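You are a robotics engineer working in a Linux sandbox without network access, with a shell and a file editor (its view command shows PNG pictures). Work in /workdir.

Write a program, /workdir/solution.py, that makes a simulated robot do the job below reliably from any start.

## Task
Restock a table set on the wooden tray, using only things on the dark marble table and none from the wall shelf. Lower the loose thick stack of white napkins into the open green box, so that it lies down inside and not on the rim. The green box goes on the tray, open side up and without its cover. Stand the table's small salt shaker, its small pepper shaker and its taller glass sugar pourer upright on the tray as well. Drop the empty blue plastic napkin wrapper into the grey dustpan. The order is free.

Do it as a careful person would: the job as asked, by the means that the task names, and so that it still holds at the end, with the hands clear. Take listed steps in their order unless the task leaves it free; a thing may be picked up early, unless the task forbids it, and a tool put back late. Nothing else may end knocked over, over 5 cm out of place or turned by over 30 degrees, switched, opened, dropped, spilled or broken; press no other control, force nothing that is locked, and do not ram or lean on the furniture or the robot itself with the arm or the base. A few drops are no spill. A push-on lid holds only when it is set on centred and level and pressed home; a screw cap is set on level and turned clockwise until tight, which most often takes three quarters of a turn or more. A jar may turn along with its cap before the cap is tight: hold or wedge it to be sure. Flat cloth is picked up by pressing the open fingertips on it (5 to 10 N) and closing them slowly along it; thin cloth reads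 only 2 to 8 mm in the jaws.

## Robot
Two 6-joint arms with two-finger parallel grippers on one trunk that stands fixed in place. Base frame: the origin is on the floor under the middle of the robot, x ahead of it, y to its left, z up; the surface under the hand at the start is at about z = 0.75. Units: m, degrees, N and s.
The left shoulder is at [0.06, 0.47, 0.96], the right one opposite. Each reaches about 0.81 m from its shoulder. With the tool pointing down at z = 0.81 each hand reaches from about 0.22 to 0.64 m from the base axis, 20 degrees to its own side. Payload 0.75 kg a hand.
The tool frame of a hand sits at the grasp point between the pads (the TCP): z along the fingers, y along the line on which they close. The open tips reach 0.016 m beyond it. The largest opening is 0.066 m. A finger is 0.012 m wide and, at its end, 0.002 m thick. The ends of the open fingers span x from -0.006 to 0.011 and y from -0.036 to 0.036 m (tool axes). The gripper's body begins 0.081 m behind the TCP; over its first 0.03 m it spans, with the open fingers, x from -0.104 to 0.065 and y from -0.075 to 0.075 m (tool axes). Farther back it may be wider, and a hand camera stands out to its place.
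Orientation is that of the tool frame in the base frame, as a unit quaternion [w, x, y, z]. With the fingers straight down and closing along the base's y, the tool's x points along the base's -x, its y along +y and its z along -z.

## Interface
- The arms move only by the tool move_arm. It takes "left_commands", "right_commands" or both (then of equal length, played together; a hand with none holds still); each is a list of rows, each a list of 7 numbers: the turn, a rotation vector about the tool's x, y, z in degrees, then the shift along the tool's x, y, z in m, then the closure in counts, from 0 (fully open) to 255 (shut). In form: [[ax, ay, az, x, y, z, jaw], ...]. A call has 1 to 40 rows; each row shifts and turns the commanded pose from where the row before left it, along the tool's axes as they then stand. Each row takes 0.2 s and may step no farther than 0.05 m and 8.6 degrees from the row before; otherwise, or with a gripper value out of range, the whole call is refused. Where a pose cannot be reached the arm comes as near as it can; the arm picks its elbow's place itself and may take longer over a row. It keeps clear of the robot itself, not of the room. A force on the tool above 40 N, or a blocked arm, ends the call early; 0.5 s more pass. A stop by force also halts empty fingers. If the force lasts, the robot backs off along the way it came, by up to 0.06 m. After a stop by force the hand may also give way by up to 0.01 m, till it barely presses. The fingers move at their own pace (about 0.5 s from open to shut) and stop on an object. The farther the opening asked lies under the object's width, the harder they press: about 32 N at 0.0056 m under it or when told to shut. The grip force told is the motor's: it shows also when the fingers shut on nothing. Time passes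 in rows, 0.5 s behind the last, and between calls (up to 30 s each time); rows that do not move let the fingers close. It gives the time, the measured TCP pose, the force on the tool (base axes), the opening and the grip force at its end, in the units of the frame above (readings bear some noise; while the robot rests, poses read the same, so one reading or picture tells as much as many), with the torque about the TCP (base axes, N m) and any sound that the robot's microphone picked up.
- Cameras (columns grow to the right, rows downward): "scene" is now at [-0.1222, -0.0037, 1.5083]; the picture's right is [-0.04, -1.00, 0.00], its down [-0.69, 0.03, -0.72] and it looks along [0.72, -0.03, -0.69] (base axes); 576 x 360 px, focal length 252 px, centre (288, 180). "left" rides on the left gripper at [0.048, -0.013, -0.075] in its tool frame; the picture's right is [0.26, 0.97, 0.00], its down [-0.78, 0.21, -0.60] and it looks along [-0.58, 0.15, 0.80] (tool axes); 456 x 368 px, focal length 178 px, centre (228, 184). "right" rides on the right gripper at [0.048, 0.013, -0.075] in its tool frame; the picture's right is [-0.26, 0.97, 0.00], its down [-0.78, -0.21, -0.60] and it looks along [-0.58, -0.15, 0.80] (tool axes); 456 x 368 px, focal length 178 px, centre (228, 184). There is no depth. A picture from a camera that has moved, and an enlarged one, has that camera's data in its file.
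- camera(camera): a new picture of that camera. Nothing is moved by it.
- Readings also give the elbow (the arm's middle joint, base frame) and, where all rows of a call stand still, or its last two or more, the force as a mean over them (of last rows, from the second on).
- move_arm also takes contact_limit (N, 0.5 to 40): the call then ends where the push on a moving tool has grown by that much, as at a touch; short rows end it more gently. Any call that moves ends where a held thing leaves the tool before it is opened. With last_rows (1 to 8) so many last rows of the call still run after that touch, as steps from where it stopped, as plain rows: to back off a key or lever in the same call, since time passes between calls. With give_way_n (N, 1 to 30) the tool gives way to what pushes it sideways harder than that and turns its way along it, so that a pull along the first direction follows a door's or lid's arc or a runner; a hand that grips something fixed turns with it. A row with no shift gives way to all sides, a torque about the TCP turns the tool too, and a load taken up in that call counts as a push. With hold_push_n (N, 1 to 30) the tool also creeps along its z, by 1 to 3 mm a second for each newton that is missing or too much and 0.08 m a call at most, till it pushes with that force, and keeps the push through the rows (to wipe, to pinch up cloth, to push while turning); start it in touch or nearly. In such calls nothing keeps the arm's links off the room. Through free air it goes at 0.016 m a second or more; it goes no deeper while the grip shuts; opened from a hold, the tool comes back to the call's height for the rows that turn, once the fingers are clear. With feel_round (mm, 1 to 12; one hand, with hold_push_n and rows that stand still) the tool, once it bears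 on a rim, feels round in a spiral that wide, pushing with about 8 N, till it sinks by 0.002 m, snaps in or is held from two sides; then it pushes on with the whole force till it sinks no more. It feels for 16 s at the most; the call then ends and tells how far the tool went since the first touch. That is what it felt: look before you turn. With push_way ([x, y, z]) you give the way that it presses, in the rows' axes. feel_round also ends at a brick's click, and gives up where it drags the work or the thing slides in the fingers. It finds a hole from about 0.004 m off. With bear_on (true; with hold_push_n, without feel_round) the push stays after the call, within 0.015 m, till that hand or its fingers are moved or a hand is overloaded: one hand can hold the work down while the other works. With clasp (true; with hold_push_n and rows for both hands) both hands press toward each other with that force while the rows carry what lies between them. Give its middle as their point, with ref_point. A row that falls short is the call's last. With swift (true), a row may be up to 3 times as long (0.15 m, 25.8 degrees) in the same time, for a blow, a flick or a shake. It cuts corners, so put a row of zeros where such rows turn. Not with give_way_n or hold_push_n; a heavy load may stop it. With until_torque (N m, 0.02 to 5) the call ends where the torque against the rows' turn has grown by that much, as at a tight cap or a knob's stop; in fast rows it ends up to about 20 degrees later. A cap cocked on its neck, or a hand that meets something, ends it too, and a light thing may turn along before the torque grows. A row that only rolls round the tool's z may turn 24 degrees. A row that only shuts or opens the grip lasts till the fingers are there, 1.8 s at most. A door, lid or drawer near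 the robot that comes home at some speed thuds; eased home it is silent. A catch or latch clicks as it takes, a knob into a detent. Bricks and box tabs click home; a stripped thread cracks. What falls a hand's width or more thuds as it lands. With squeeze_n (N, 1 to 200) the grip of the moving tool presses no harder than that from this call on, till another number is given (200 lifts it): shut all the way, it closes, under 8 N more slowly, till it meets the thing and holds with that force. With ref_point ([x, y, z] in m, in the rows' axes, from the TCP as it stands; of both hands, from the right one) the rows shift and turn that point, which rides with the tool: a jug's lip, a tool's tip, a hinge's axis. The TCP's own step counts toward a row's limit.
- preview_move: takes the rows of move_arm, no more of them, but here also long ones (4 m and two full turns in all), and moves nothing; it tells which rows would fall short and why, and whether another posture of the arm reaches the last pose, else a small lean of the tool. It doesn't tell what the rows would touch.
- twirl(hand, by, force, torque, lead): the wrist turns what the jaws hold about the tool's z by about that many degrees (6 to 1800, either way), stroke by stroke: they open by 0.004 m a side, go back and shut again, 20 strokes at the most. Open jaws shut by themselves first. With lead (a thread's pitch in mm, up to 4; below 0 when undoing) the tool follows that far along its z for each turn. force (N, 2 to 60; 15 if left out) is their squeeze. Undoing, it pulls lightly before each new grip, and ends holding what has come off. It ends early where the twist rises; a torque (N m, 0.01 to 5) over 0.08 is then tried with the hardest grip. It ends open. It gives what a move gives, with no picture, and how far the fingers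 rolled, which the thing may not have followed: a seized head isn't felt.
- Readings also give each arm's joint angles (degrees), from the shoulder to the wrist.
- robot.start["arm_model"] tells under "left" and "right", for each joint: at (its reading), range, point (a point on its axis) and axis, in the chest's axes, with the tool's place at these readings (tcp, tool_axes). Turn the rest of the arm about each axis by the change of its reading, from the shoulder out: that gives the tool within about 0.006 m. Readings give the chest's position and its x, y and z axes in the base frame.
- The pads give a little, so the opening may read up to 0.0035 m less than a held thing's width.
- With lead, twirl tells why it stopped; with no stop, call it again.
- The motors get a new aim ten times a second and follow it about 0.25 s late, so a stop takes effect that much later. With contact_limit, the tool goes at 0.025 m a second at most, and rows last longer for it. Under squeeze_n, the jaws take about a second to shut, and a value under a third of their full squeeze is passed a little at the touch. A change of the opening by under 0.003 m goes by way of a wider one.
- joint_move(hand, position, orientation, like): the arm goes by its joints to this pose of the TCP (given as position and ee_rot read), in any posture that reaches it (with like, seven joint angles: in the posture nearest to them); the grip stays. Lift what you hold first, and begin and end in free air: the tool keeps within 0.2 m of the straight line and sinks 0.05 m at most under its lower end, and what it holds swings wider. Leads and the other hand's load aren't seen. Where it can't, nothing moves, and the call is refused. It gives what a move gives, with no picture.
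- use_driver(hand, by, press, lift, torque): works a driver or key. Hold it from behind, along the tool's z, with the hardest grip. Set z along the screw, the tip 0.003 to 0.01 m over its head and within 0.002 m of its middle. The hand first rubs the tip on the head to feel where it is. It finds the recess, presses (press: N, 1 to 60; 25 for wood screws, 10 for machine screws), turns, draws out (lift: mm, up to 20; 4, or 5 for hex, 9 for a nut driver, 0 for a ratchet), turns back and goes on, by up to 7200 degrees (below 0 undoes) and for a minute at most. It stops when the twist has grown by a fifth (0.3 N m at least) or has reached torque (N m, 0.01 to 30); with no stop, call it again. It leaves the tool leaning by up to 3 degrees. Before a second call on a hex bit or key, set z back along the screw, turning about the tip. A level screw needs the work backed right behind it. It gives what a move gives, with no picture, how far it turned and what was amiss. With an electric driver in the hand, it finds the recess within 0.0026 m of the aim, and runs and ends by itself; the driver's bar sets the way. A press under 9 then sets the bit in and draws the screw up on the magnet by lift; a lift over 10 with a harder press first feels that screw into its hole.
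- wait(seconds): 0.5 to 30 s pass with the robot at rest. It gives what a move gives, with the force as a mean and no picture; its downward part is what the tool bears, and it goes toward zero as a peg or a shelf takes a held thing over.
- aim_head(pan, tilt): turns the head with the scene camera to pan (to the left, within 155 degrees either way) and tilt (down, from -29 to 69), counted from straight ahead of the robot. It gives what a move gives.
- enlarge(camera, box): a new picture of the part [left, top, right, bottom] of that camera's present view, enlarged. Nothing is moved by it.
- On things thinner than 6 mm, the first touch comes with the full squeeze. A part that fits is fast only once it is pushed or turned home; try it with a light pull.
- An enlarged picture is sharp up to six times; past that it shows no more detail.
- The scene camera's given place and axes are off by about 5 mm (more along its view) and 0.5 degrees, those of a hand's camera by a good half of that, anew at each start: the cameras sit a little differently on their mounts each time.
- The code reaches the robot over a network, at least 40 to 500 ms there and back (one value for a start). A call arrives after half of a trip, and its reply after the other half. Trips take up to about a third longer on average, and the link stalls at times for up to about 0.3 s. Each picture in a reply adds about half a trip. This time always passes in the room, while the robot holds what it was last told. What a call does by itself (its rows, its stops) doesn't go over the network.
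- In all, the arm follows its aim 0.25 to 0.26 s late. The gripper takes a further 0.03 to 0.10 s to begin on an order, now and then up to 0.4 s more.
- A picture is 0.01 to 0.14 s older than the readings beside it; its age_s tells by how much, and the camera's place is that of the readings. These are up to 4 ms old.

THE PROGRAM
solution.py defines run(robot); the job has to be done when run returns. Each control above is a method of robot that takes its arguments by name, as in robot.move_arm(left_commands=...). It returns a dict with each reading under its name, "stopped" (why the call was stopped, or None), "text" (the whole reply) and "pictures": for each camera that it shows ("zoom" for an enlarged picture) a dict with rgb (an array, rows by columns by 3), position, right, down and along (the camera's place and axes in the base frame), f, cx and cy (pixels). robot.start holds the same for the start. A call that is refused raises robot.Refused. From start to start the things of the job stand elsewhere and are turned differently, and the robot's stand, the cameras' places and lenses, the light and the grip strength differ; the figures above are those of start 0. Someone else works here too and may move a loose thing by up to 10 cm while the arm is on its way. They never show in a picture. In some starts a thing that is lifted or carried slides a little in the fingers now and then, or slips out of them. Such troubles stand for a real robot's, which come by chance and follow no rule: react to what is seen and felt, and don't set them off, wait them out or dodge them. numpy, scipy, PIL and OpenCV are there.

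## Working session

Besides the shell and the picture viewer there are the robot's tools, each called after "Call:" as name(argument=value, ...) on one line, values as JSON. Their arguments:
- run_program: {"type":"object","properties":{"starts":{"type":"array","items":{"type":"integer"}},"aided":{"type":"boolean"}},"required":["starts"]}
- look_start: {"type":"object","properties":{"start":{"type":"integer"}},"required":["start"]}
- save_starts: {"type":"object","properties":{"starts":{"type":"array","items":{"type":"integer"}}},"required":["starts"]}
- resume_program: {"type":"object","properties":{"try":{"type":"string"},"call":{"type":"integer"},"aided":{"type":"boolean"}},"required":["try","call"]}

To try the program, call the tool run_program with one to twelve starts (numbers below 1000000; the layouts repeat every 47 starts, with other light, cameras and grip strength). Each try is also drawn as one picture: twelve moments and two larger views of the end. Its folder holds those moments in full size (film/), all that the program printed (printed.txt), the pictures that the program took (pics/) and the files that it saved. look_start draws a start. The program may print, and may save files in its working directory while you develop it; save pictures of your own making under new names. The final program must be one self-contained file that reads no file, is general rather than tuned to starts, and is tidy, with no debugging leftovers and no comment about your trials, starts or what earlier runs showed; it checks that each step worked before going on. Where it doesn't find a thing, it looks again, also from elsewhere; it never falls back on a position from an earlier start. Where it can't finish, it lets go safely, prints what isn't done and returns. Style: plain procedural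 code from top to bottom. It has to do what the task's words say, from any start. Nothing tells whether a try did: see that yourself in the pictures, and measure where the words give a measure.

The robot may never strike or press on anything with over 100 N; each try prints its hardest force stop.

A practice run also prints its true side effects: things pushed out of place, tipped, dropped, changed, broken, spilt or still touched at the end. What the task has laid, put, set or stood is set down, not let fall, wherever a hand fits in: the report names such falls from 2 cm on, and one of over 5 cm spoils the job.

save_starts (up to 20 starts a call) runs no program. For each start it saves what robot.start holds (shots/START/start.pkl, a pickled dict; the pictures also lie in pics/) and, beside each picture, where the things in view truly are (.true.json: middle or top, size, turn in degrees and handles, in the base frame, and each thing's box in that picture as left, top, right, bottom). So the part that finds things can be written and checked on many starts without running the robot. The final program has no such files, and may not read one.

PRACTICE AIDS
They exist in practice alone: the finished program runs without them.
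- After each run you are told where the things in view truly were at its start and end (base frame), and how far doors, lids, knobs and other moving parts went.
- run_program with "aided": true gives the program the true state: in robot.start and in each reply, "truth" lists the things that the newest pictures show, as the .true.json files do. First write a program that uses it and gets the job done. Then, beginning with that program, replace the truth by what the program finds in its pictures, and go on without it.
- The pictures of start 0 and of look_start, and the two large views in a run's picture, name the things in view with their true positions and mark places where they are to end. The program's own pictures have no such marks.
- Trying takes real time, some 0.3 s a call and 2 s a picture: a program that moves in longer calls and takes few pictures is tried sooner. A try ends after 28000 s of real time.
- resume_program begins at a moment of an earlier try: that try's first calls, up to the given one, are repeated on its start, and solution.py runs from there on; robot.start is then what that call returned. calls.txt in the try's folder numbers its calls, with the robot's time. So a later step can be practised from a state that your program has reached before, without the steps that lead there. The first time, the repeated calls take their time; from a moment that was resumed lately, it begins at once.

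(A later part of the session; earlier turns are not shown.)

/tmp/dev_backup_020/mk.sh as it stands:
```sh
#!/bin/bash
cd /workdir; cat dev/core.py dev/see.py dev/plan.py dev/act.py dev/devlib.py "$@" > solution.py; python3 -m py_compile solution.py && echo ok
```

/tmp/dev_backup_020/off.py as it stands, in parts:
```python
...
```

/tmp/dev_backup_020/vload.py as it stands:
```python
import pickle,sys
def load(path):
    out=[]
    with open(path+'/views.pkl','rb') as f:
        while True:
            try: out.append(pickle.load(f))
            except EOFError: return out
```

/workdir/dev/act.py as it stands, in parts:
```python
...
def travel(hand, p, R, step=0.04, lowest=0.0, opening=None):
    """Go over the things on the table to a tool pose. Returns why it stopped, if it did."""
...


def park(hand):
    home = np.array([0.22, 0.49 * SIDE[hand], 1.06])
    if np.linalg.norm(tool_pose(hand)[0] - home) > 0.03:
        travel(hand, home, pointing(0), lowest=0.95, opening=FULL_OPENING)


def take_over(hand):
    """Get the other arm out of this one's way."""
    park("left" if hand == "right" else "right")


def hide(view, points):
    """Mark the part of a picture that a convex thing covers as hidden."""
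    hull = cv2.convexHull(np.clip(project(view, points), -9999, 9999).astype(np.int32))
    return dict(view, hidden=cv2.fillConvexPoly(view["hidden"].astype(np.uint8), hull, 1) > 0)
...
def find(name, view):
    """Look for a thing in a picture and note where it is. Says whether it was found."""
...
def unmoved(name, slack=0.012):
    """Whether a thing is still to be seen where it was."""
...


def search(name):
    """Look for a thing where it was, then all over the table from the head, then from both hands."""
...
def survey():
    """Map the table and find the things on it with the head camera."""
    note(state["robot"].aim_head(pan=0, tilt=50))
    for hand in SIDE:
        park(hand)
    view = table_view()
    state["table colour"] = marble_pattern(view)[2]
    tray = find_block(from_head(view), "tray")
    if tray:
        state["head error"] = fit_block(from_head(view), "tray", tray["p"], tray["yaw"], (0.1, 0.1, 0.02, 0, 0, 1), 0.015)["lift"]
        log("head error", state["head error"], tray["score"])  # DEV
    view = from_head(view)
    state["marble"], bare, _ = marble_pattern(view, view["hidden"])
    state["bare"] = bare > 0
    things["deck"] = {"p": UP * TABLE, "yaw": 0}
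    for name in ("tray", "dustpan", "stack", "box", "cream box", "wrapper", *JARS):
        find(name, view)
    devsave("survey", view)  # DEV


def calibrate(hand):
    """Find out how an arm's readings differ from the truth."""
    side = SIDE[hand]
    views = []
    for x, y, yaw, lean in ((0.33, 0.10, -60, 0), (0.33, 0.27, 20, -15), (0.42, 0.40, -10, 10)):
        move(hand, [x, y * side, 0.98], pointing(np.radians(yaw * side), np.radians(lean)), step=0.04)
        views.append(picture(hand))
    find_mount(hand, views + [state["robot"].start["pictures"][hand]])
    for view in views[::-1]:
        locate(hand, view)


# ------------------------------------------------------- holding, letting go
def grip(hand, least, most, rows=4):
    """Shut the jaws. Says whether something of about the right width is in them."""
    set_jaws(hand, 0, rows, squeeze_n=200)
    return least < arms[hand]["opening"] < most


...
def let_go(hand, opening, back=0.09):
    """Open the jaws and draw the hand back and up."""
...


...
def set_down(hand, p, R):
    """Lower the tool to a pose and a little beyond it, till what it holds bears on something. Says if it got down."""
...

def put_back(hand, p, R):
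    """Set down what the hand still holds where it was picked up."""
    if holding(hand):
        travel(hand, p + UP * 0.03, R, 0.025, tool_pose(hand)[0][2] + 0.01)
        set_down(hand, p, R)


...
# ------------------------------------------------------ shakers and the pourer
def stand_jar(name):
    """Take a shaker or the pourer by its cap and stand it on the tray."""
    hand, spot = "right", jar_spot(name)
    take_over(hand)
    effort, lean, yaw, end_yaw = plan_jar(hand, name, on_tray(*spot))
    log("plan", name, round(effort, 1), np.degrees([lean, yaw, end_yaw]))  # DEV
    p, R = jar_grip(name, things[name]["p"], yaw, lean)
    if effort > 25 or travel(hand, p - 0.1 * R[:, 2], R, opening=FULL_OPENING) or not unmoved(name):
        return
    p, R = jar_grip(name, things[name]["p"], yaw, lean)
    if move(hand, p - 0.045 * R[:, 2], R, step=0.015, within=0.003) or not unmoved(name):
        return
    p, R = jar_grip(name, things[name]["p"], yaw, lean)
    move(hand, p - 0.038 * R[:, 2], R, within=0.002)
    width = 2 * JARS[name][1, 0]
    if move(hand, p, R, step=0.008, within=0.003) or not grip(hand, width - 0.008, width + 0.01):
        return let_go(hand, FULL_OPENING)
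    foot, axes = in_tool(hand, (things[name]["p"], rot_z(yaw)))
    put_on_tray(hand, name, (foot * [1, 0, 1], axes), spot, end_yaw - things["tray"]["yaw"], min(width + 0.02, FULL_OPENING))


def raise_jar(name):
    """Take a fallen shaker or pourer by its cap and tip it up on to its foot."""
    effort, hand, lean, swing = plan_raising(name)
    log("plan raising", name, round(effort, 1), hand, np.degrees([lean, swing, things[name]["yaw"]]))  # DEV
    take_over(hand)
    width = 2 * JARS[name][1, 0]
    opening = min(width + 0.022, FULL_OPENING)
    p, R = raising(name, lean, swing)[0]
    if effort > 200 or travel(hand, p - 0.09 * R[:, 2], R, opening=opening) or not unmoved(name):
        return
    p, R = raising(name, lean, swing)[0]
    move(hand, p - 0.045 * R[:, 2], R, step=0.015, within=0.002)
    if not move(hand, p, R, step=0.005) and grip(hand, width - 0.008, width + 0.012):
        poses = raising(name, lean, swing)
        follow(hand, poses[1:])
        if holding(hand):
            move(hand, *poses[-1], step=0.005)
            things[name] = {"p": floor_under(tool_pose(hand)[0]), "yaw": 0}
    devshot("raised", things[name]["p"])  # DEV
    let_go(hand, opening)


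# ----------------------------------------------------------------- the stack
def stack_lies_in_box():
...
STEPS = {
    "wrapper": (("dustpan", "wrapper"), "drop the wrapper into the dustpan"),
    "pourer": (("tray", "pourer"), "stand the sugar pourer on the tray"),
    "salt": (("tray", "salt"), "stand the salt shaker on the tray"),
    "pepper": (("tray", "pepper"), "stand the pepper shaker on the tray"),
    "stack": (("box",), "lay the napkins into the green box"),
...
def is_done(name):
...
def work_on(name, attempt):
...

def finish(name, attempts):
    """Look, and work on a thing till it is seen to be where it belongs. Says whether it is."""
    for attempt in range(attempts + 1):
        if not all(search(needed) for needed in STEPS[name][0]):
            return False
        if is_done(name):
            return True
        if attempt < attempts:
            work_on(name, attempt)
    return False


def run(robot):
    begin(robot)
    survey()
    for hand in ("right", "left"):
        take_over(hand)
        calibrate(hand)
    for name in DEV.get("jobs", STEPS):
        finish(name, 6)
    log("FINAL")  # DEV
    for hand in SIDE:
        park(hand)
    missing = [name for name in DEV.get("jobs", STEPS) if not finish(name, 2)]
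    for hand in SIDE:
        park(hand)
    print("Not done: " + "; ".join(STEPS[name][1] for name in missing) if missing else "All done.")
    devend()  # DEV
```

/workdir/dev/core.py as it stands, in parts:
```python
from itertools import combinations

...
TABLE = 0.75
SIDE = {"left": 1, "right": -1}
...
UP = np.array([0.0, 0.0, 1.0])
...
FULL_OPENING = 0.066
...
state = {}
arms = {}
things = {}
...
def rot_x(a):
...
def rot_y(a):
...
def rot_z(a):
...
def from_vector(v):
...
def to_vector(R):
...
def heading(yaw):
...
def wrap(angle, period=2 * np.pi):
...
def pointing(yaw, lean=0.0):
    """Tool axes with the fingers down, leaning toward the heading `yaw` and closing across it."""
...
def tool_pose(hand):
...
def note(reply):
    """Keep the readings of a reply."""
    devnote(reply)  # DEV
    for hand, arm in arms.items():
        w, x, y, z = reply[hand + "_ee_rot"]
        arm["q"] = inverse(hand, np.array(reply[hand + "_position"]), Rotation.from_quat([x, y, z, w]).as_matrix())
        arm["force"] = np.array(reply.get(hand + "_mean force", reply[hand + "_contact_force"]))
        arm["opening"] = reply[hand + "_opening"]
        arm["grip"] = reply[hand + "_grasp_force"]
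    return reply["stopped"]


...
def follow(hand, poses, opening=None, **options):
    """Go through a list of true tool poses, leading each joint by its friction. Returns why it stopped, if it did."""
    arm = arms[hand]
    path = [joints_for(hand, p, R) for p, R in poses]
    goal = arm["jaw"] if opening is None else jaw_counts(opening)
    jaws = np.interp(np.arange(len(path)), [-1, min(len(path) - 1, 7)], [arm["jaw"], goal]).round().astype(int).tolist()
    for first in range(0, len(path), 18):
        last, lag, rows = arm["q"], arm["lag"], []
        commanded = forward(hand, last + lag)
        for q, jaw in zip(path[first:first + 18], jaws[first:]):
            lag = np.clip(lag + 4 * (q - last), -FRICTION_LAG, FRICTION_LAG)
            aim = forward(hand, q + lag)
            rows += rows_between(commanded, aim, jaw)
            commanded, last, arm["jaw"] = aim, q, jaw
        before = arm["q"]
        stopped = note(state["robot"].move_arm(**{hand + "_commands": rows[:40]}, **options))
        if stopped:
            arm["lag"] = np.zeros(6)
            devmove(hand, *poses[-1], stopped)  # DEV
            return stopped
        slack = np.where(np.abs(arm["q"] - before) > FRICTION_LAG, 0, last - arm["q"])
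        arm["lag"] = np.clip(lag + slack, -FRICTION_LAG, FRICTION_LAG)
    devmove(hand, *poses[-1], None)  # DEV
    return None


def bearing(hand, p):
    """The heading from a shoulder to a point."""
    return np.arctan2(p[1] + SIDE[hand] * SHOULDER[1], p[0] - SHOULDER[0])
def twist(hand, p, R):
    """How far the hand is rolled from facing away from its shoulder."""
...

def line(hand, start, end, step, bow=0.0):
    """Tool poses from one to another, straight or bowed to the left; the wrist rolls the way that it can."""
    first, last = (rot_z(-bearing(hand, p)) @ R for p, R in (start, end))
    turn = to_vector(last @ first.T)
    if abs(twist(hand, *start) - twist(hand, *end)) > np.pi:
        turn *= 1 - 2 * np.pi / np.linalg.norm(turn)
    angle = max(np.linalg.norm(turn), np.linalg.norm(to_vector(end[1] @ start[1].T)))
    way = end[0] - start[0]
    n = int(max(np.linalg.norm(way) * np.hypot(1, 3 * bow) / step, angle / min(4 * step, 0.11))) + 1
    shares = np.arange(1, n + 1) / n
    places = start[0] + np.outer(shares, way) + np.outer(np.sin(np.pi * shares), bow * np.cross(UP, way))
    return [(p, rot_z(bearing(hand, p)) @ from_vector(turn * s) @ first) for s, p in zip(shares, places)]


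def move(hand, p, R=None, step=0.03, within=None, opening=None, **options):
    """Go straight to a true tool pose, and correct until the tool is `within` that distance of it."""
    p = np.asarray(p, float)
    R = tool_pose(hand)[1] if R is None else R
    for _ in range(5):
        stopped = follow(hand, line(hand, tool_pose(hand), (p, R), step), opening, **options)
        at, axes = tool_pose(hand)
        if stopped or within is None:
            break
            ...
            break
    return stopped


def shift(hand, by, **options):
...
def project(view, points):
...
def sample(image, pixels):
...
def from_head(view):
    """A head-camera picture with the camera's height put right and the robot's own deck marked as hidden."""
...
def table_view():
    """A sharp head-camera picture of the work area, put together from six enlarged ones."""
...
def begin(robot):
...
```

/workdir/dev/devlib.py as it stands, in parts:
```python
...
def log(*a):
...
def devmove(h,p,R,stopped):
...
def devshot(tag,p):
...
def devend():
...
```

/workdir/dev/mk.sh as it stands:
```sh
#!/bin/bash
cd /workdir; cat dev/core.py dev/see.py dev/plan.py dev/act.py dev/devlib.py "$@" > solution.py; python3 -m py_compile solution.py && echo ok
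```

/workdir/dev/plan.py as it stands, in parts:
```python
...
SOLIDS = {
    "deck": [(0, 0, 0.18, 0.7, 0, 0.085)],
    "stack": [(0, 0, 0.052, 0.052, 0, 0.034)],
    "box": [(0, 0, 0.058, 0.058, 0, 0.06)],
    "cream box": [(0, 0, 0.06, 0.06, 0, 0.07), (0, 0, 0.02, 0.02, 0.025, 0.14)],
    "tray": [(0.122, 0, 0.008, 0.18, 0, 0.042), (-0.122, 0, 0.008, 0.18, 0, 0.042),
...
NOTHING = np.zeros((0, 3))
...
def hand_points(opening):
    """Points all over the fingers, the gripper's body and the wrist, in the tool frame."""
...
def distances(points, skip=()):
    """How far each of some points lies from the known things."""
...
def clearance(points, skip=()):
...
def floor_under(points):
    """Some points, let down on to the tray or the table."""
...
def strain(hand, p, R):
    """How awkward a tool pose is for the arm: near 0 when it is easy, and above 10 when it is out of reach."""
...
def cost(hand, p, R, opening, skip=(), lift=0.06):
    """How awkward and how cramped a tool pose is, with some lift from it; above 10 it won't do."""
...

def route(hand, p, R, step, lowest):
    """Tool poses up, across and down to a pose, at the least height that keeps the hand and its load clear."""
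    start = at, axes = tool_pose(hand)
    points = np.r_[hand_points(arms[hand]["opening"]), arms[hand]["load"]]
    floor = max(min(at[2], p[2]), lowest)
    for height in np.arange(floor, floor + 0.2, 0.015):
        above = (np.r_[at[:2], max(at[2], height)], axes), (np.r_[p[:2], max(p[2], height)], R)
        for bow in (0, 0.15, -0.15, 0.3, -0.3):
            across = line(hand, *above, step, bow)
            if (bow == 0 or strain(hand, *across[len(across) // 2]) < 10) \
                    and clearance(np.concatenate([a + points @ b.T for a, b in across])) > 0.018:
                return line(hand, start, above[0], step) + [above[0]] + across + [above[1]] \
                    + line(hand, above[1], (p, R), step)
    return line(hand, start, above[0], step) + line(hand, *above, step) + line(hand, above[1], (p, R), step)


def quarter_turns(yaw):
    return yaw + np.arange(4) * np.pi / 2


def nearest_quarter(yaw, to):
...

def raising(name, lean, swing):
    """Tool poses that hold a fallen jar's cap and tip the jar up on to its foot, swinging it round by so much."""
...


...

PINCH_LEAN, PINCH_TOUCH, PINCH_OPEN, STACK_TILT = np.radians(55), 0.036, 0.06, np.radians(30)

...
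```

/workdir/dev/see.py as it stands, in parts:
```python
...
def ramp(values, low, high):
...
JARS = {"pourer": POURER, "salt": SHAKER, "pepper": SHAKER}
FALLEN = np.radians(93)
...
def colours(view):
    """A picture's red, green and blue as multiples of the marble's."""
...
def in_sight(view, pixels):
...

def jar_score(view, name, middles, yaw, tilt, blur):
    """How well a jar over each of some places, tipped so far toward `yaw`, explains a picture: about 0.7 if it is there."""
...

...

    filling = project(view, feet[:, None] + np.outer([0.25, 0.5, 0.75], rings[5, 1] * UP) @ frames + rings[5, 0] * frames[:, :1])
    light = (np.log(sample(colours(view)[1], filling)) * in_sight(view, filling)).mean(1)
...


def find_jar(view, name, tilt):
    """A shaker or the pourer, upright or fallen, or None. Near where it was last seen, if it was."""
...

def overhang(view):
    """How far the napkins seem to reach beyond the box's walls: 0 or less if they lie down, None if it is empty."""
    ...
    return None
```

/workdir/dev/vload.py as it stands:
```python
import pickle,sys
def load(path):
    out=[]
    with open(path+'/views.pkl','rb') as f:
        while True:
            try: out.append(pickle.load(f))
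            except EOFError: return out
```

View /workdir/dev/g.png

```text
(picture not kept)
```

```bash
cd /workdir; cat > dev/t_ly.py <<'E'
exec(open('/workdir/dev/off.py').read())
import time
from multiprocessing import Pool
S=pickle.load(open('/tmp/lyset.pkl','rb'))
if len(sys.argv)>1: exec(open(sys.argv[1]).read())
seen=set(); idx=[]
for i,s in enumerate(S):
    key=(s['name'],tuple(s['c'].round(2)),s['kind'],s['view']['rgb'].shape,round(s['view']['f']/200))
    if key in seen or s['tag'] in('dropped','end') or i==1: continue
    seen.add(key); idx.append(i)
def one(i):
    s=S[i]; v=dict(s['view']); state['table colour']=s['colour']; state['first view']=dict(s['first']); name=s['name']; foot=s['c']*[1,1,0]
    things.clear(); things.update(s['things']); things.pop(name,None)
    for k in JARS:
        if k in things and things[k].get('tilt') and k!=name: things.pop(k)
    out=[]
    def log_(*a): out.append(a[-1])
    globals()['log']=log_
    t0=time.time(); f=find_jar(v,name,FALLEN); t1=time.time()-t0
    ok=f is not None and np.linalg.norm((f['p']-foot)[:2])<.025
    # best false: block the true place
    things['pepper' if name!='pepper' else 'salt']=dict(p=floor_under(foot),yaw=0); keep=dict(SOLIDS)
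    for k in('pepper','salt'): SOLIDS[k]=[(0,0,0,0,.06 if name=='pourer' else .04,.1)]
    g=find_jar(v,name,FALLEN); SOLIDS.update(keep)
    return f"{i} {name} {s['kind']} {'OK ' if ok else 'BAD'} {f and ((f['p']-foot)[:2]*1000).round()} yaw {f and round(np.degrees(f['yaw']))} (t {s['t']['yaw']}) scores {out} false at {g and g['p'][:2].round(2)} {t1:.0f}s"
with Pool(4) as P:
    for l in P.imap(one,idx): print(l)
E
nproc; OMP_NUM_THREADS=1 timeout 550 python3 dev/t_ly.py | sed 's/np.float[0-9]*//g'
```

```text
2
0 pourer head OK  [-4. -3.] yaw 100 (t 12.0) scores [(0.44), (0.3)] false at None 9s
2 pourer hand BAD [ 132. -274.] yaw 176 (t 12.0) scores [(0.54), (0.54)] false at [ 0.59 -0.59] 13s
8 pourer head OK  [ 4. -6.] yaw 92 (t 179.0) scores [(0.41), (0.33)] false at None 9s
9 pourer head OK  [ 7. -6.] yaw 92 (t 179.0) scores [(0.39), (0.33)] false at None 9s
10 pourer hand OK  [ 6. -7.] yaw 90 (t 179.0) scores [(0.64), (0.52)] false at [ 0.5  -0.15] 9s
11 pourer head OK  [  7. -10.] yaw 86 (t -178.0) scores [(0.39), (0.36)] false at None 7s
13 pourer hand OK  [ 7. -7.] yaw 92 (t -178.0) scores [(0.7), (0.41)] false at [ 0.6  -0.18] 11s
15 salt head OK  [ 6. -7.] yaw 202 (t -63.0) scores [(0.59), (0.45)] false at [ 0.8  -0.01] 8s
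17 salt hand OK  [10. -7.] yaw 202 (t -63.0) scores [(0.58), (0.41)] false at [0.39 0.07] 5s
19 pourer head OK  [ 3. 11.] yaw 272 (t -11.0) scores [(0.48), (0.35)] false at None 9s
21 pourer hand OK  [ 2. 12.] yaw 272 (t -11.0) scores [(0.5), (0.33)] false at None 4s
23 salt head OK  [-5.  9.] yaw 218 (t -53.0) scores [(0.5), (0.4)] false at [ 0.45 -0.14] 8s
31 pepper head OK  [-2.  9.] yaw 176 (t -95.0) scores [(0.53), (0.47)] false at [0.57 0.13] 6s
33 pepper hand BAD [-390. -175.] yaw 36 (t -95.0) scores [(0.45), (0.45)] false at [ 0.19 -0.12] 4s
36 pepper hand OK  [-5.  9.] yaw 190 (t -68.0) scores [(0.61), (0.4)] false at [0.61 0.07] 3s
40 pepper head OK  [-3.  9.] yaw 190 (t -68.0) scores [(0.51), (0.41)] false at [0.6  0.09] 5s
53 pourer head OK  [ 3. 12.] yaw 270 (t -11.0) scores [(0.49), (0.36)] false at [0.67 0.1 ] 13s
54 salt head OK  [-5.  9.] yaw 220 (t -53.0) scores [(0.45), (0.42)] false at [ 0.73 -0.46] 12s
```

```bash
cd /workdir; python3 - <<'E'
s=open('dev/see.py').read()
old=s[s.index("    filling = project(view, feet[:, None]"):s.index("def overhang")]
new='''    filling = feet[:, None] + np.outer([0.25, 0.5, 0.75], rings[5, 1] * UP) @ frames + rings[5, 0] * frames[:, :1]
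    light = shades(view, filling)
    doubt = 0.1 * ramp(light[1].mean(1) * (1 if name == "pepper" else -1), 0.1, 0.35)
    if tilt and name != "pepper":
        doubt += 0.2 * ramp(light.min(0), 0.5, 0.2).mean(1)
    if tilt and "table" not in view:
        doubt += 0.2 * ramp(np.abs(light - shades(state["first view"], filling)).max(0), 0.25, 0.1).mean(1)
    return fit.sum(1) / np.maximum(seen.sum(1), 0.7 * len(z)) - doubt


def find_jar(view, name, tilt):
    """A shaker or the pourer, upright or fallen, or None. Near where it was last seen, if it was."""
    def grid(low, high, step):
        xy = np.mgrid[low[0]:high[0]:step, low[1]:high[1]:step].reshape(2, -1).T
        return floor_under(np.c_[xy, np.zeros(len(xy))])

    last, reach = (things[name]["p"], 0.03 if tilt else 0.13) if name in things else (UP * TABLE, 1)
    places = grid(np.maximum(last - reach, [0.16, -0.7, 0]), np.minimum(last + reach, [0.8, 0.4, 0]), 0.006 if tilt else 0.004)
    places = places[in_sight(view, project(view, places + UP * (0.02 if tilt else JARS[name][1, 1])))
                    & (distances(places + UP * 0.03, (name, "wrapper")) > 0.005)]
    if not len(places):
        return None
    yaws, turns = (np.radians(np.arange(0, 360, 10)), np.radians(np.arange(-8, 9, 2))) if tilt else ([0.0], [0.0])
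    if tilt and name in things:
        yaws = things[name]["yaw"] + yaws[:5] - yaws[2]
    scores = np.array([jar_score(view, name, places, yaw, tilt, 3 if tilt else 2) for yaw in yaws])
    found = []
    for _ in range(6 if tilt else 4):
        i, k = np.unravel_index(scores.argmax(), scores.shape)
        scores[np.ix_(np.abs(wrap(np.subtract(yaws, yaws[i]))) < 0.5, np.linalg.norm(places - places[k], axis=1) < 0.015)] = -1
        fine = grid(places[k] - 0.007, places[k] + 0.007, 0.0008)
        for yaw in np.add(turns, yaws[i]):
            close = jar_score(view, name, fine, yaw, tilt, 1) - 0.06 * ramp(np.linalg.norm(fine - last, axis=1), 0.012, 0.02)
            found.append({"p": fine[close.argmax()], "yaw": yaw, "tilt": tilt, "score": close.max()})
    best = max(found, key=lambda f: f["score"])
    log("   jar score", name, round(tilt), round(best["score"], 2))  # DEV
    return best if best["score"] > (0.32 if tilt else 0.46) else None


'''
s=s.replace(old,new)
s=s.replace('''def jar_score(view''','''def shades(view, points):
    """The logarithms of a picture's colours where some points show in it, and 0 where they don't."""
    pixels = project(view, points)
    return np.log([sample(channel, pixels) for channel in colours(view)]) * in_sight(view, pixels)


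def jar_score(view''')
open('dev/see.py','w').write(s)
E
sed -i "s/or i==1: continue/or i in (1,54) or s['kind']=='hand': continue/; s/Pool(4)/Pool(2)/" dev/t_ly.py
OMP_NUM_THREADS=1 timeout 550 python3 dev/t_ly.py | sed 's/np.float[0-9]*//g'
```

```text
0 pourer head OK  [-4. -3.] yaw 100 (t 12.0) scores [(0.44), (0.24)] false at None 4s
8 pourer head OK  [ 4. -6.] yaw 92 (t 179.0) scores [(0.41), (0.24)] false at None 4s
9 pourer head OK  [ 7. -6.] yaw 92 (t 179.0) scores [(0.39), (0.2)] false at None 4s
11 pourer head OK  [  7. -10.] yaw 86 (t -178.0) scores [(0.39), (0.28)] false at None 3s
15 salt head OK  [ 6. -7.] yaw 202 (t -63.0) scores [(0.59), (0.35)] false at [ 0.47 -0.07] 4s
19 pourer head OK  [ 3. 11.] yaw 272 (t -11.0) scores [(0.48), (0.27)] false at None 4s
23 salt head OK  [-5.  9.] yaw 218 (t -53.0) scores [(0.5), (0.22)] false at None 4s
31 pepper head OK  [-2.  9.] yaw 176 (t -95.0) scores [(0.53), (0.31)] false at None 3s
40 pepper head OK  [-3.  9.] yaw 190 (t -68.0) scores [(0.51), (0.31)] false at None 3s
53 pourer head BAD None yaw None (t -11.0) scores [(0.29), (0.06)] false at None 9s
58 salt head BAD None yaw None (t -53.0) scores [(0.26), (0.22)] false at None 9s
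```

```bash
cd /workdir; python3 - <<'E'
def sub(f,a,b,new):
    s=open(f).read(); i=s.index(a); j=s.index(b,i); open(f,'w').write(s[:i]+new+s[j:])
def rep(f,a,b):
    s=open(f).read(); assert s.count(a)==1,(f,a,s.count(a)); open(f,'w').write(s.replace(a,b))

sub('dev/plan.py','def raising(','PINCH_LEAN,','''def raising(name, R):
    """Tool poses that draw a fallen jar's cap up and over its foot, while the cap turns between the fingertips."""
    jar, rings = things[name], JARS[name]
    rim = jar["p"] - heading(jar["yaw"]) * rings[0, 1] / 2
    cap = np.array([-rings[4, 0], 0, rings[1:3, 1].mean()])
    return [(rim + rot_z(jar["yaw"]) @ rot_y(tilt) @ cap - R @ [0.004, 0, 0.006], R) for tilt in np.linspace(FALLEN, 0, 25)]


def plan_raising(name):
    """The cost, the hand and its axes for standing a fallen jar up."""
    jar, opening, options = things[name], 2 * JARS[name][1, 0] + 0.01, []
    for hand in SIDE:
        for yaw in (jar["yaw"], jar["yaw"] + np.pi):
            for lean in np.radians([-30, -15, 0, 15, 30, 45]):
                for slant in np.radians([-16, -8, 0, 8, 16]):
                    R = pointing(yaw) @ rot_x(slant) @ rot_y(lean)
                    costs = [cost(hand, p, R, opening, (name,), 0.04) for p, _ in raising(name, R)[::6]]
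                    options.append((max(costs) + 3 * abs(lean) + 15 * abs(slant), hand, R))
    return min(options, key=lambda option: option[0])


''')
sub('dev/plan.py','def route(','def quarter_turns','''def route(hand, p, R, step, lowest):
    """Tool poses up, across and down to a pose, at the least height that keeps the hand and its load clear."""
    start = at, axes = tool_pose(hand)
    points = np.r_[hand_points(arms[hand]["opening"]), arms[hand]["load"]]
    floor = max(min(at[2], p[2]), lowest)
    options = []
    for height in np.arange(floor, floor + 0.2, 0.015):
        above = (np.r_[at[:2], max(at[2], height)], axes), (np.r_[p[:2], max(p[2], height)], R)
        for pace, bow in product((0, 1, -1), (0, 0.15, -0.15, 0.3, -0.3)):
            across = line(hand, *above, step, bow, pace)
            path = line(hand, start, above[0], step) + [above[0]] + across + [above[1]] + line(hand, above[1], (p, R), step)
            room = clearance(np.concatenate([a + points @ b.T for a, b in across]))
            awkward = np.mean([strain(hand, *pose) > 10 for pose in across])
            if room > 0.018 and not awkward:
                return path
            options.append((max(0.018 - room, 0) + 0.02 * awkward, path))
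    return min(options, key=lambda option: option[0])[1]


''')
rep('dev/core.py','from itertools import combinations','from itertools import combinations, product')
sub('dev/core.py','def line(','def move(','''def line(hand, start, end, step, bow=0.0, pace=0):
    """Tool poses from one to another, straight or bowed to the left, turning evenly, early (1) or late (-1)."""
    first, last = (rot_z(-bearing(hand, p)) @ R for p, R in (start, end))
    turn = to_vector(last @ first.T)
    if abs(twist(hand, *start) - twist(hand, *end)) > np.pi:
        turn *= 1 - 2 * np.pi / np.linalg.norm(turn)
    angle = max(np.linalg.norm(turn), np.linalg.norm(to_vector(end[1] @ start[1].T))) * (1 + abs(pace))
    way = end[0] - start[0]
    n = int(max(np.linalg.norm(way) * np.hypot(1, 3 * bow) / step, angle / min(4 * step, 0.11))) + 1
    shares = np.arange(1, n + 1) / n
    arch = np.sin(np.pi * shares) / np.pi
    places = start[0] + np.outer(shares, way) + np.outer(np.pi * bow * arch, np.cross(UP, way))
    return [(p, rot_z(bearing(hand, p)) @ from_vector(turn * s) @ first) for s, p in zip(shares + pace * arch, places)]


''')
rep('dev/core.py','''        arm["grip"] = reply[hand + "_grasp_force"]
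''','''        arm["grip"] = reply[hand + "_grasp_force"]  # DEV
        arm["turned over"] = reply[hand + "_joint angles"][5] < 0
''')
rep('dev/core.py','''    devmove(hand, *poses[-1], None)  # DEV
    return None
''','''    devmove(hand, *poses[-1], None)  # DEV
    p, R = tool_pose(hand)
    astray = np.linalg.norm(p - poses[-1][0]) > 0.04 or np.linalg.norm(to_vector(R @ poses[-1][1].T)) > 0.25
    astray and log("STOP fell short")  # DEV
    return "fell short" if astray else None
''')
sub('dev/act.py','def park(','def take_over','''def park(hand):
    """Take a hand out of the head camera's view, with its arm in the usual posture."""
    home = np.array([0.22, 0.49 * SIDE[hand], 1.06])
    if arms[hand]["turned over"]:
        robot = state["robot"]
        shift(hand, UP * max(1.05 - tool_pose(hand)[0][2], 0))
        note(robot.joint_move(hand=hand, position=home.tolist(), orientation=[0, 0, 1, 0],
                              like=robot.start[hand + "_joint angles"]))
        log("STOP unwound")  # DEV
    if np.linalg.norm(tool_pose(hand)[0] - home) > 0.03:
        travel(hand, home, pointing(0), lowest=0.95, opening=FULL_OPENING)


''')
rep('dev/act.py','''    state["bare"] = bare > 0
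''','''    state["bare"], state["first view"] = bare > 0, view
''')
rep('dev/act.py','''def calibrate(hand):''','''def look_again():
    """Find all the known things anew, since a mishap may have moved them."""
    for hand in SIDE:
        park(hand)
    view = from_head(table_view())
    for name in [name for name in things if name != "deck"]:
        if not find(name, view) and name in JARS:
            last = things.pop(name)
            if not find(name, view):
                things[name] = last


def calibrate(hand):''')
sub('dev/act.py','def raise_jar(','# ----------------------------------------------------------------- the stack','''def raise_jar(name):
    """Pinch a fallen jar's cap lightly and draw it up till the jar hangs upright, then set it down."""
    effort, hand, R = plan_raising(name)
    log("plan raising", name, round(effort, 1), hand, np.degrees(things[name]["yaw"]), R[:, 2], R[:, 1])  # DEV
    take_over(hand)
    width = 2 * JARS[name][1, 0]
    opening = min(width + 0.022, FULL_OPENING)
    if effort > 25 or travel(hand, raising(name, R)[0][0] - 0.08 * R[:, 2], R, opening=opening) or not unmoved(name):
        return
    arc = raising(name, R)
    move(hand, arc[0][0] - 0.04 * R[:, 2], R, step=0.015, within=0.002)
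    if not move(hand, *arc[0], step=0.005) and grip(hand, width - 0.008, width + 0.012, 12, LIGHT_SQUEEZE[name]):
        top = arc[-1][0] + UP * 0.003
        if not follow(hand, arc[1:]) and not move(hand, top + UP * 0.009, R, step=0.004) and set_down(hand, top, R):
            things[name] = {"p": floor_under(top), "yaw": 0}
            state["set down"].add(name)
    devshot("raised", things[name]["p"])  # DEV
    let_go(hand, opening)


''')
rep('dev/act.py','''def stand_jar(name):''','''LIGHT_SQUEEZE = {"pourer": 10, "salt": 2.5, "pepper": 2.5}


def stand_jar(name):''')
rep('dev/act.py','''def grip(hand, least, most, rows=4):''','''def grip(hand, least, most, rows=4, squeeze=200):''')
rep('dev/act.py','''rows, squeeze_n=200)''','''rows, squeeze_n=squeeze)''')
rep('dev/act.py','''def put_back(hand, p, R):''','''def release(hand):
    """Lower whatever a hand may still hold straight down, and let go of it."""
    p, R = tool_pose(hand)
    if len(arms[hand]["load"]):
        set_down(hand, p - UP * ((p + arms[hand]["load"] @ R.T)[:, 2].min() - TABLE), R)
        arms[hand]["load"] = NOTHING
    if arms[hand]["jaw"]:
        let_go(hand, FULL_OPENING)


def put_back(hand, p, R):''')
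s=open('dev/act.py').read()
s=s[:s.index('def finish(')]+'''def finish(name, attempts):
    """Look, and work on a thing till it is seen to be where it belongs. Says whether it is."""
    for attempt in range(attempts + 1):
        if not all(search(needed) for needed in STEPS[name][0]):
            return False
        if is_done(name):
            return True
        if attempt == attempts:
            return False
        if attempt:
            look_again()
        state["untouched"] = False
        try:
            work_on(name, attempt)
        except state["robot"].Refused as refusal:
            print("A move was refused:", refusal)
            for hand in SIDE:
                release(hand)


def run(robot):
    begin(robot)
    survey()
    for hand in ("right", "left"):
        take_over(hand)
        calibrate(hand)
    for attempts in (5, 3, 2, 0):
        state["untouched"] = True
        missing = [name for name in DEV.get("jobs", STEPS) if not finish(name, attempts)]
        for hand in SIDE:
            park(hand)
        if state["untouched"]:
            break
        log("FINAL")  # DEV
    print("Not done: " + "; ".join(STEPS[name][1] for name in missing) if missing else "All done.")
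    devend()  # DEV
'''
open('dev/act.py','w').write(s)
E
bash dev/mk.sh; cat dev/t_plan.py; grep -n "joint" runs/026_start20/calls.txt | head -3; cat runs/022_start18/calls.txt | sed -n 44,64p | cut -c1-150
```

```text
ok
import sys,glob,json,time
for f in ('core','see','plan'): exec(open(f'/workdir/dev/{f}.py').read())
np.set_printoptions(precision=3,suppress=True,linewidth=200)
D=lambda a:int(round(np.degrees(wrap(a))))
def layout(s):
    d={}
    for f in glob.glob(f'/workdir/shots/{s}/pics/*.true.json'):
        for t in json.load(open(f))['things']: d[t['name']+('T' if 'top' in t else '')]=t
    things.clear(); P=lambda t:np.r_[t.get('centre',t.get('top'))[:2],TABLE]
    things['deck']={'p':UP*TABLE,'yaw':0}
    for n,k,y in(('stack','napkin stack',7),('box','spare napkin box',0),('tray','trayT',90),('dustpan','dustpanT',0),('wrapper','napkin wrapper',105),('pourer','sugar pourer',0),('salt','salt shaker',0),('pepper','pepper shaker',0)):
        things[n]={'p':P(d[k]),'yaw':np.radians(d[k].get('yaw',0)+y)}
    things['cream box']={'p':things['stack']['p']+[.23,-.67,0],'yaw':.14}
def one(a):
    global BEHIND
    s,BEHIND=a
    layout(s); t=time.time(); out=f'{s:2d} '; cs=[]
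    del things['wrapper']
    for n in JARS:
        spot=jar_spot(n); c,l,a,b=plan_jar('right',n,on_tray(*spot)); out+=f'{n[:2]} c{c:.1f} l{D(l)} | '; things[n]={'p':on_tray(*spot),'yaw':0}; cs.append(c)
    c,r,a,b=plan_stack(); out+=f'stk c{c:.1f} r{D(r)} {D(a)} {D(b)} | '; del things['stack']; cs.append(c)
    c,h,side,l,a,spot,turn=plan_box(); c-=10*reach_to("left",on_tray(*spot)); out+=f'box {h[0]} c{c:.1f} s{side} l{D(l)} {D(a)} {(spot*1000).round().astype(int)} {D(turn+things["tray"]["yaw"])}'; cs.append(c)
    P=[things[n]['p'] for n in JARS]; cs.append(min(np.linalg.norm(P[i]-P[j]) for i,j in((0,1),(0,2),(1,2)))*1000)
    return out+f' {time.time()-t:.1f}s',cs
if __name__=='__main__':
  from multiprocessing import Pool
  for B in map(float,sys.argv[1:]):
    o=Pool(2).map(one,[(s,B) for s in range(30)]); c=np.array([x[1] for x in o])
    print(B,'mean',c.mean(0),'max',c.max(0),'min gap',c[:,-1].min())
    for x in o:
        if max(x[1][:5])>6: print(x[0])
44 84.9 s move_arm
45 85.1 s enlarge
46 94.4 s move_arm
47 95.3 s move_arm
48 95.5 s camera
49 99.2 s move_arm
50 100.4 s move_arm
51 101.3 s move_arm
52 103.8 s move_arm
53 105.8 s move_arm
54 110.1 s move_arm
55 112.0 s move_arm
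56 113.1 s move_arm
57 113.2 s enlarge
58 115.2 s move_arm
59 117.1 s move_arm
60 117.2 s enlarge
61 117.5 s camera
62 123.2 s move_arm
63 124.0 s move_arm
64 124.2 s camera
```

```bash
cd /workdir; grep -E "^\[(4[4-9]|5[0-9]|6[0-4])\]" runs/022_start18/log.txt | cut -c1-170; cat > /tmp/j.py <<'E'
DEV['jobs']=['pourer','salt','pepper']; DEV['drop']={'pourer':None,'salt':None,'pepper':None}
E
bash dev/mk.sh dev/exp_drop.py /tmp/j.py
```

```text
[44] t=84.9 r p=[ 0.2212 -0.4906  1.0579] err=[ 1.2 -0.6 -2.1] rot=0.4 F=[-2. -1.  6.] open=0.0662 grip=0.0 
[45] found pourer head [ 0.355 -0.42   0.75 ] 272 s=0.48 vs truth [ 3. 11.] TILT 93 z 0.781 FALLEN
[47] t=95.3 r p=[ 0.36   -0.5394  0.8509] err=[ 0.4 -1.1 -0.8] rot=0.3 F=[ 8. -4. -0.] open=0.0662 grip=0.1 
[48] found pourer hand [ 0.354 -0.418  0.75 ] 272 s=0.55 vs truth [ 2. 13.] TILT 93 z 0.781 FALLEN
[49] t=99.2 r p=[ 0.3545 -0.5073  0.8154] err=[-2.3  1.5 -0.8] rot=0.6 F=[ 3. -4.  6.] open=0.0662 grip=0.1 
[50] t=100.4 r p=[ 0.359  -0.5096  0.8158] err=[ 2.2 -0.7 -0.5] rot=0.3 F=[-10.   5.   4.] open=0.0662 grip=0.1 
[51] t=101.3 r p=[ 0.3559 -0.5075  0.8158] err=[-0.9  1.3 -0.4] rot=0.5 F=[ 6. -2. -2.] open=0.0662 grip=0.1 
[52] t=103.8 r p=[ 0.3545 -0.4815  0.7797] err=[-1.3 -0.4 -1.1] rot=0.6 F=[ 3. -3.  6.] open=0.0662 grip=0.0 
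[53] t=105.8 r p=[ 0.3547 -0.4811  0.7791] jaws F=[ 2. -4.  6.] open=0.0532 grip=29.2 
[55] t=112.0 r p=[ 0.3256 -0.3274  0.8792] err=[ 1.7 -1.1  1.8] rot=1.4 F=[2. 2. 9.] open=0.0532 grip=29.1 
[56] t=113.1 r p=[ 0.3254 -0.3264  0.8789] err=[ 1.5 -0.1  1.5] rot=1.3 F=[ 0. -7. 10.] open=0.0531 grip=28.5 
[58] t=115.2 r p=[ 0.3233 -0.324   0.8753] jaws F=[-1. -6.  7.] open=0.066 grip=0.1 
[59] t=117.1 r p=[ 0.2919 -0.2967  0.9538] err=[-0.8 -0.3 -1.5] rot=0.6 F=[  2.  -1. -10.] open=0.066 grip=0.1 
[60] found tray head [ 0.641 -0.121  0.75 ] -8 s=0.92 vs truth [ 3. 12.] 0.3
[61] found pourer hand [ 0.331 -0.331  0.75 ] 0 s=0.55 vs truth [4. 9.]
[63] t=124.0 r p=[ 0.3173 -0.346   0.9477] err=[-29.3  57.6  10.1] rot=79.2 F=[9. 4. 4.] open=0.066 grip=0.0 
[64] found pourer hand None 
ok
```

Call:
run_program(starts=[16,17,18,20], aided=true)

```text
start 16: the program ran to its end; ended at 363 s after 223 calls; force stops 0; side effects: pepper tipped; picture: runs/027_start16/film.png
truly, at the start (base frame, m): napkin stack middle [0.32, 0.23, 0.767]; spare napkin box top [0.248, -0.02, 0.753], turned -88.0 degrees; spare napkin box middle [0.248, -0.02, 0.78], turned -88.0 degrees; tray top [0.506, -0.053, 0.759], turned 5.0 degrees; salt shaker middle [0.229, -0.182, 0.794], turned 65.0 degrees; pepper shaker middle [0.221, -0.268, 0.794], turned 112.0 degrees; sugar pourer middle [0.215, -0.357, 0.817], turned 66.0 degrees; napkin wrapper middle [0.483, 0.471, 0.763]; dustpan top [0.55, 0.24, 0.755], turned 0.0 degrees; standing paper napkin middle [0.549, -0.44, 0.84], its own corners [[0.548, -0.408, 0.79], [0.553, -0.472, 0.79], [0.555, -0.482, 0.888], [0.542, -0.398, 0.888]], 8% lying open; full napkin box middle [0.55, -0.44, 0.785], turned -82.0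 degrees; boxed napkin stack middle [0.55, -0.44, 0.772]; full napkin box base middle [0.55, -0.44, 0.757], turned -82.0 degrees; dustpan middle [0.512, 0.24, 0.782], turned 0.0 degrees; wooden tray middle [0.506, -0.053, 0.781], turned 5.0 degrees; open paper napkin middle [0.54, -0.68, 0.751], its own corners [[0.443, -0.568, 0.75], [0.428, -0.777, 0.75], [0.637, -0.792, 0.75], [0.652, -0.583, 0.75]], 100% lying open
truly, at the end (base frame, m): napkin stack middle [0.32, 0.23, 0.767]; spare napkin box top [0.248, -0.012, 0.753], turned -86.0 degrees; spare napkin box middle [0.248, -0.012, 0.78], turned -86.0 degrees; tray top [0.506, -0.053, 0.759], turned 5.0 degrees; salt shaker middle [0.495, -0.119, 0.803], turned 65.0 degrees; pepper shaker middle [0.395, -0.124, 0.803], turned -100.0 degrees; sugar pourer middle [0.566, -0.093, 0.826], turned 76.0 degrees; napkin wrapper middle [0.483, 0.471, 0.763]; dustpan top [0.55, 0.24, 0.755], turned 0.0 degrees; standing paper napkin middle [0.549, -0.44, 0.84], its own corners [[0.548, -0.408, 0.79], [0.553, -0.472, 0.79], [0.555, -0.482, 0.888], [0.542, -0.398, 0.888]], 8% lying open; full napkin box middle [0.55, -0.44, 0.785], turned -82.0 degrees
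All done.

start 17: the program ran to its end; ended at 598 s after 339 calls; force stops 0; side effects: pepper tipped; picture: runs/027_start17/film.png
truly, at the start (base frame, m): napkin stack middle [0.32, 0.28, 0.767]; spare napkin box top [0.282, 0.133, 0.753], turned 126.0 degrees; spare napkin box middle [0.282, 0.133, 0.78], turned 126.0 degrees; tray top [0.51, -0.04, 0.759], turned -90.0 degrees; salt shaker middle [0.273, -0.004, 0.794], turned -64.0 degrees; pepper shaker middle [0.275, -0.184, 0.794], turned 69.0 degrees; sugar pourer middle [0.373, -0.361, 0.817], turned 146.0 degrees; napkin wrapper middle [0.483, 0.521, 0.763]; dustpan top [0.585, 0.287, 0.755], turned 1.0 degrees; wooden tray middle [0.51, -0.04, 0.781], turned -90.0 degrees; standing paper napkin middle [0.549, -0.39, 0.84], its own corners [[0.548, -0.358, 0.79], [0.553, -0.422, 0.79], [0.555, -0.432, 0.888], [0.542, -0.348, 0.888]], 8% lying open
truly, at the end (base frame, m): napkin stack middle [0.32, 0.28, 0.767]; spare napkin box top [0.277, 0.134, 0.753], turned 126.0 degrees; spare napkin box middle [0.277, 0.134, 0.78], turned 126.0 degrees; tray top [0.466, -0.041, 0.759], turned -98.0 degrees; salt shaker middle [0.4, -0.07, 0.803], turned -124.0 degrees; pepper shaker middle [0.415, -0.132, 0.778], turned 73.0 degrees; sugar pourer middle [0.523, -0.103, 0.826], turned -145.0 degrees; napkin wrapper middle [0.483, 0.521, 0.763]; dustpan top [0.585, 0.287, 0.755], turned 1.0 degrees; standing paper napkin middle [0.549, -0.39, 0.84], its own corners [[0.548, -0.358, 0.79], [0.553, -0.422, 0.79], [0.555, -0.432, 0.888], [0.542, -0.348, 0.888]], 8% lying open; full napkin box middle [0.55, -0.39, 0.785], turned -82.0 degrees
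Not done: stand the salt shaker on the tray

start 18: the program ran to its end; ended at 420 s after 257 calls; force stops 0; side effects: salt tipped; pepper tipped; picture: runs/027_start18/film.png
truly, at the start (base frame, m): napkin stack middle [0.42, 0.23, 0.767]; spare napkin box top [0.322, -0.087, 0.753], turned -10.0 degrees; spare napkin box middle [0.322, -0.087, 0.78], turned -10.0 degrees; tray top [0.638, -0.133, 0.759], turned -98.0 degrees; salt shaker middle [0.345, -0.22, 0.794], turned 86.0 degrees; pepper shaker middle [0.403, -0.29, 0.794], turned 171.0 degrees; sugar pourer middle [0.326, -0.333, 0.817], turned 84.0 degrees; napkin wrapper middle [0.583, 0.471, 0.763]; dustpan top [0.65, 0.24, 0.755], turned 0.0 degrees; dustpan middle [0.612, 0.24, 0.782], turned 0.0 degrees; wooden tray middle [0.638, -0.133, 0.781], turned -98.0 degrees
truly, at the end (base frame, m): napkin stack middle [0.42, 0.23, 0.767]; spare napkin box top [0.322, -0.082, 0.753], turned -11.0 degrees; spare napkin box middle [0.322, -0.082, 0.78], turned -11.0 degrees; tray top [0.644, -0.133, 0.759], turned -96.0 degrees; salt shaker middle [0.307, -0.176, 0.768], turned 37.0 degrees; pepper shaker middle [0.312, -0.336, 0.769], turned 109.0 degrees; sugar pourer middle [0.7, -0.216, 0.826], turned 60.0 degrees; napkin wrapper middle [0.583, 0.471, 0.763]; dustpan top [0.65, 0.24, 0.755], turned 0.0 degrees
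Not done: stand the salt shaker on the tray; stand the pepper shaker on the tray

start 20: the program ran to its end; ended at 314 s after 205 calls; force stops 0; side effects: none; picture: runs/027_start20/film.png
truly, at the start (base frame, m): napkin stack middle [0.42, 0.23, 0.767]; spare napkin box top [0.348, -0.016, 0.753], turned 70.0 degrees; spare napkin box middle [0.348, -0.016, 0.78], turned 70.0 degrees; tray top [0.61, -0.09, 0.759], turned -90.0 degrees; salt shaker middle [0.293, -0.182, 0.794], turned -3.0 degrees; pepper shaker middle [0.438, -0.141, 0.794], turned 14.0 degrees; sugar pourer middle [0.302, -0.317, 0.817], turned -148.0 degrees; napkin wrapper middle [0.583, 0.471, 0.763]; dustpan top [0.65, 0.24, 0.755], turned 0.0 degrees; dustpan middle [0.612, 0.24, 0.782], turned 0.0 degrees; wooden tray middle [0.61, -0.09, 0.781], turned -90.0 degrees
truly, at the end (base frame, m): napkin stack middle [0.42, 0.23, 0.767]; spare napkin box top [0.348, -0.016, 0.753], turned 70.0 degrees; spare napkin box middle [0.348, -0.016, 0.78], turned 70.0 degrees; tray top [0.633, -0.086, 0.759], turned -84.0 degrees; salt shaker middle [0.647, -0.161, 0.803], turned -126.0 degrees; pepper shaker middle [0.582, -0.207, 0.803], turned 98.0 degrees; sugar pourer middle [0.714, -0.193, 0.826], turned 139.0 degrees; napkin wrapper middle [0.583, 0.471, 0.763]; dustpan top [0.65, 0.24, 0.755], turned 0.0 degrees
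All done.
```

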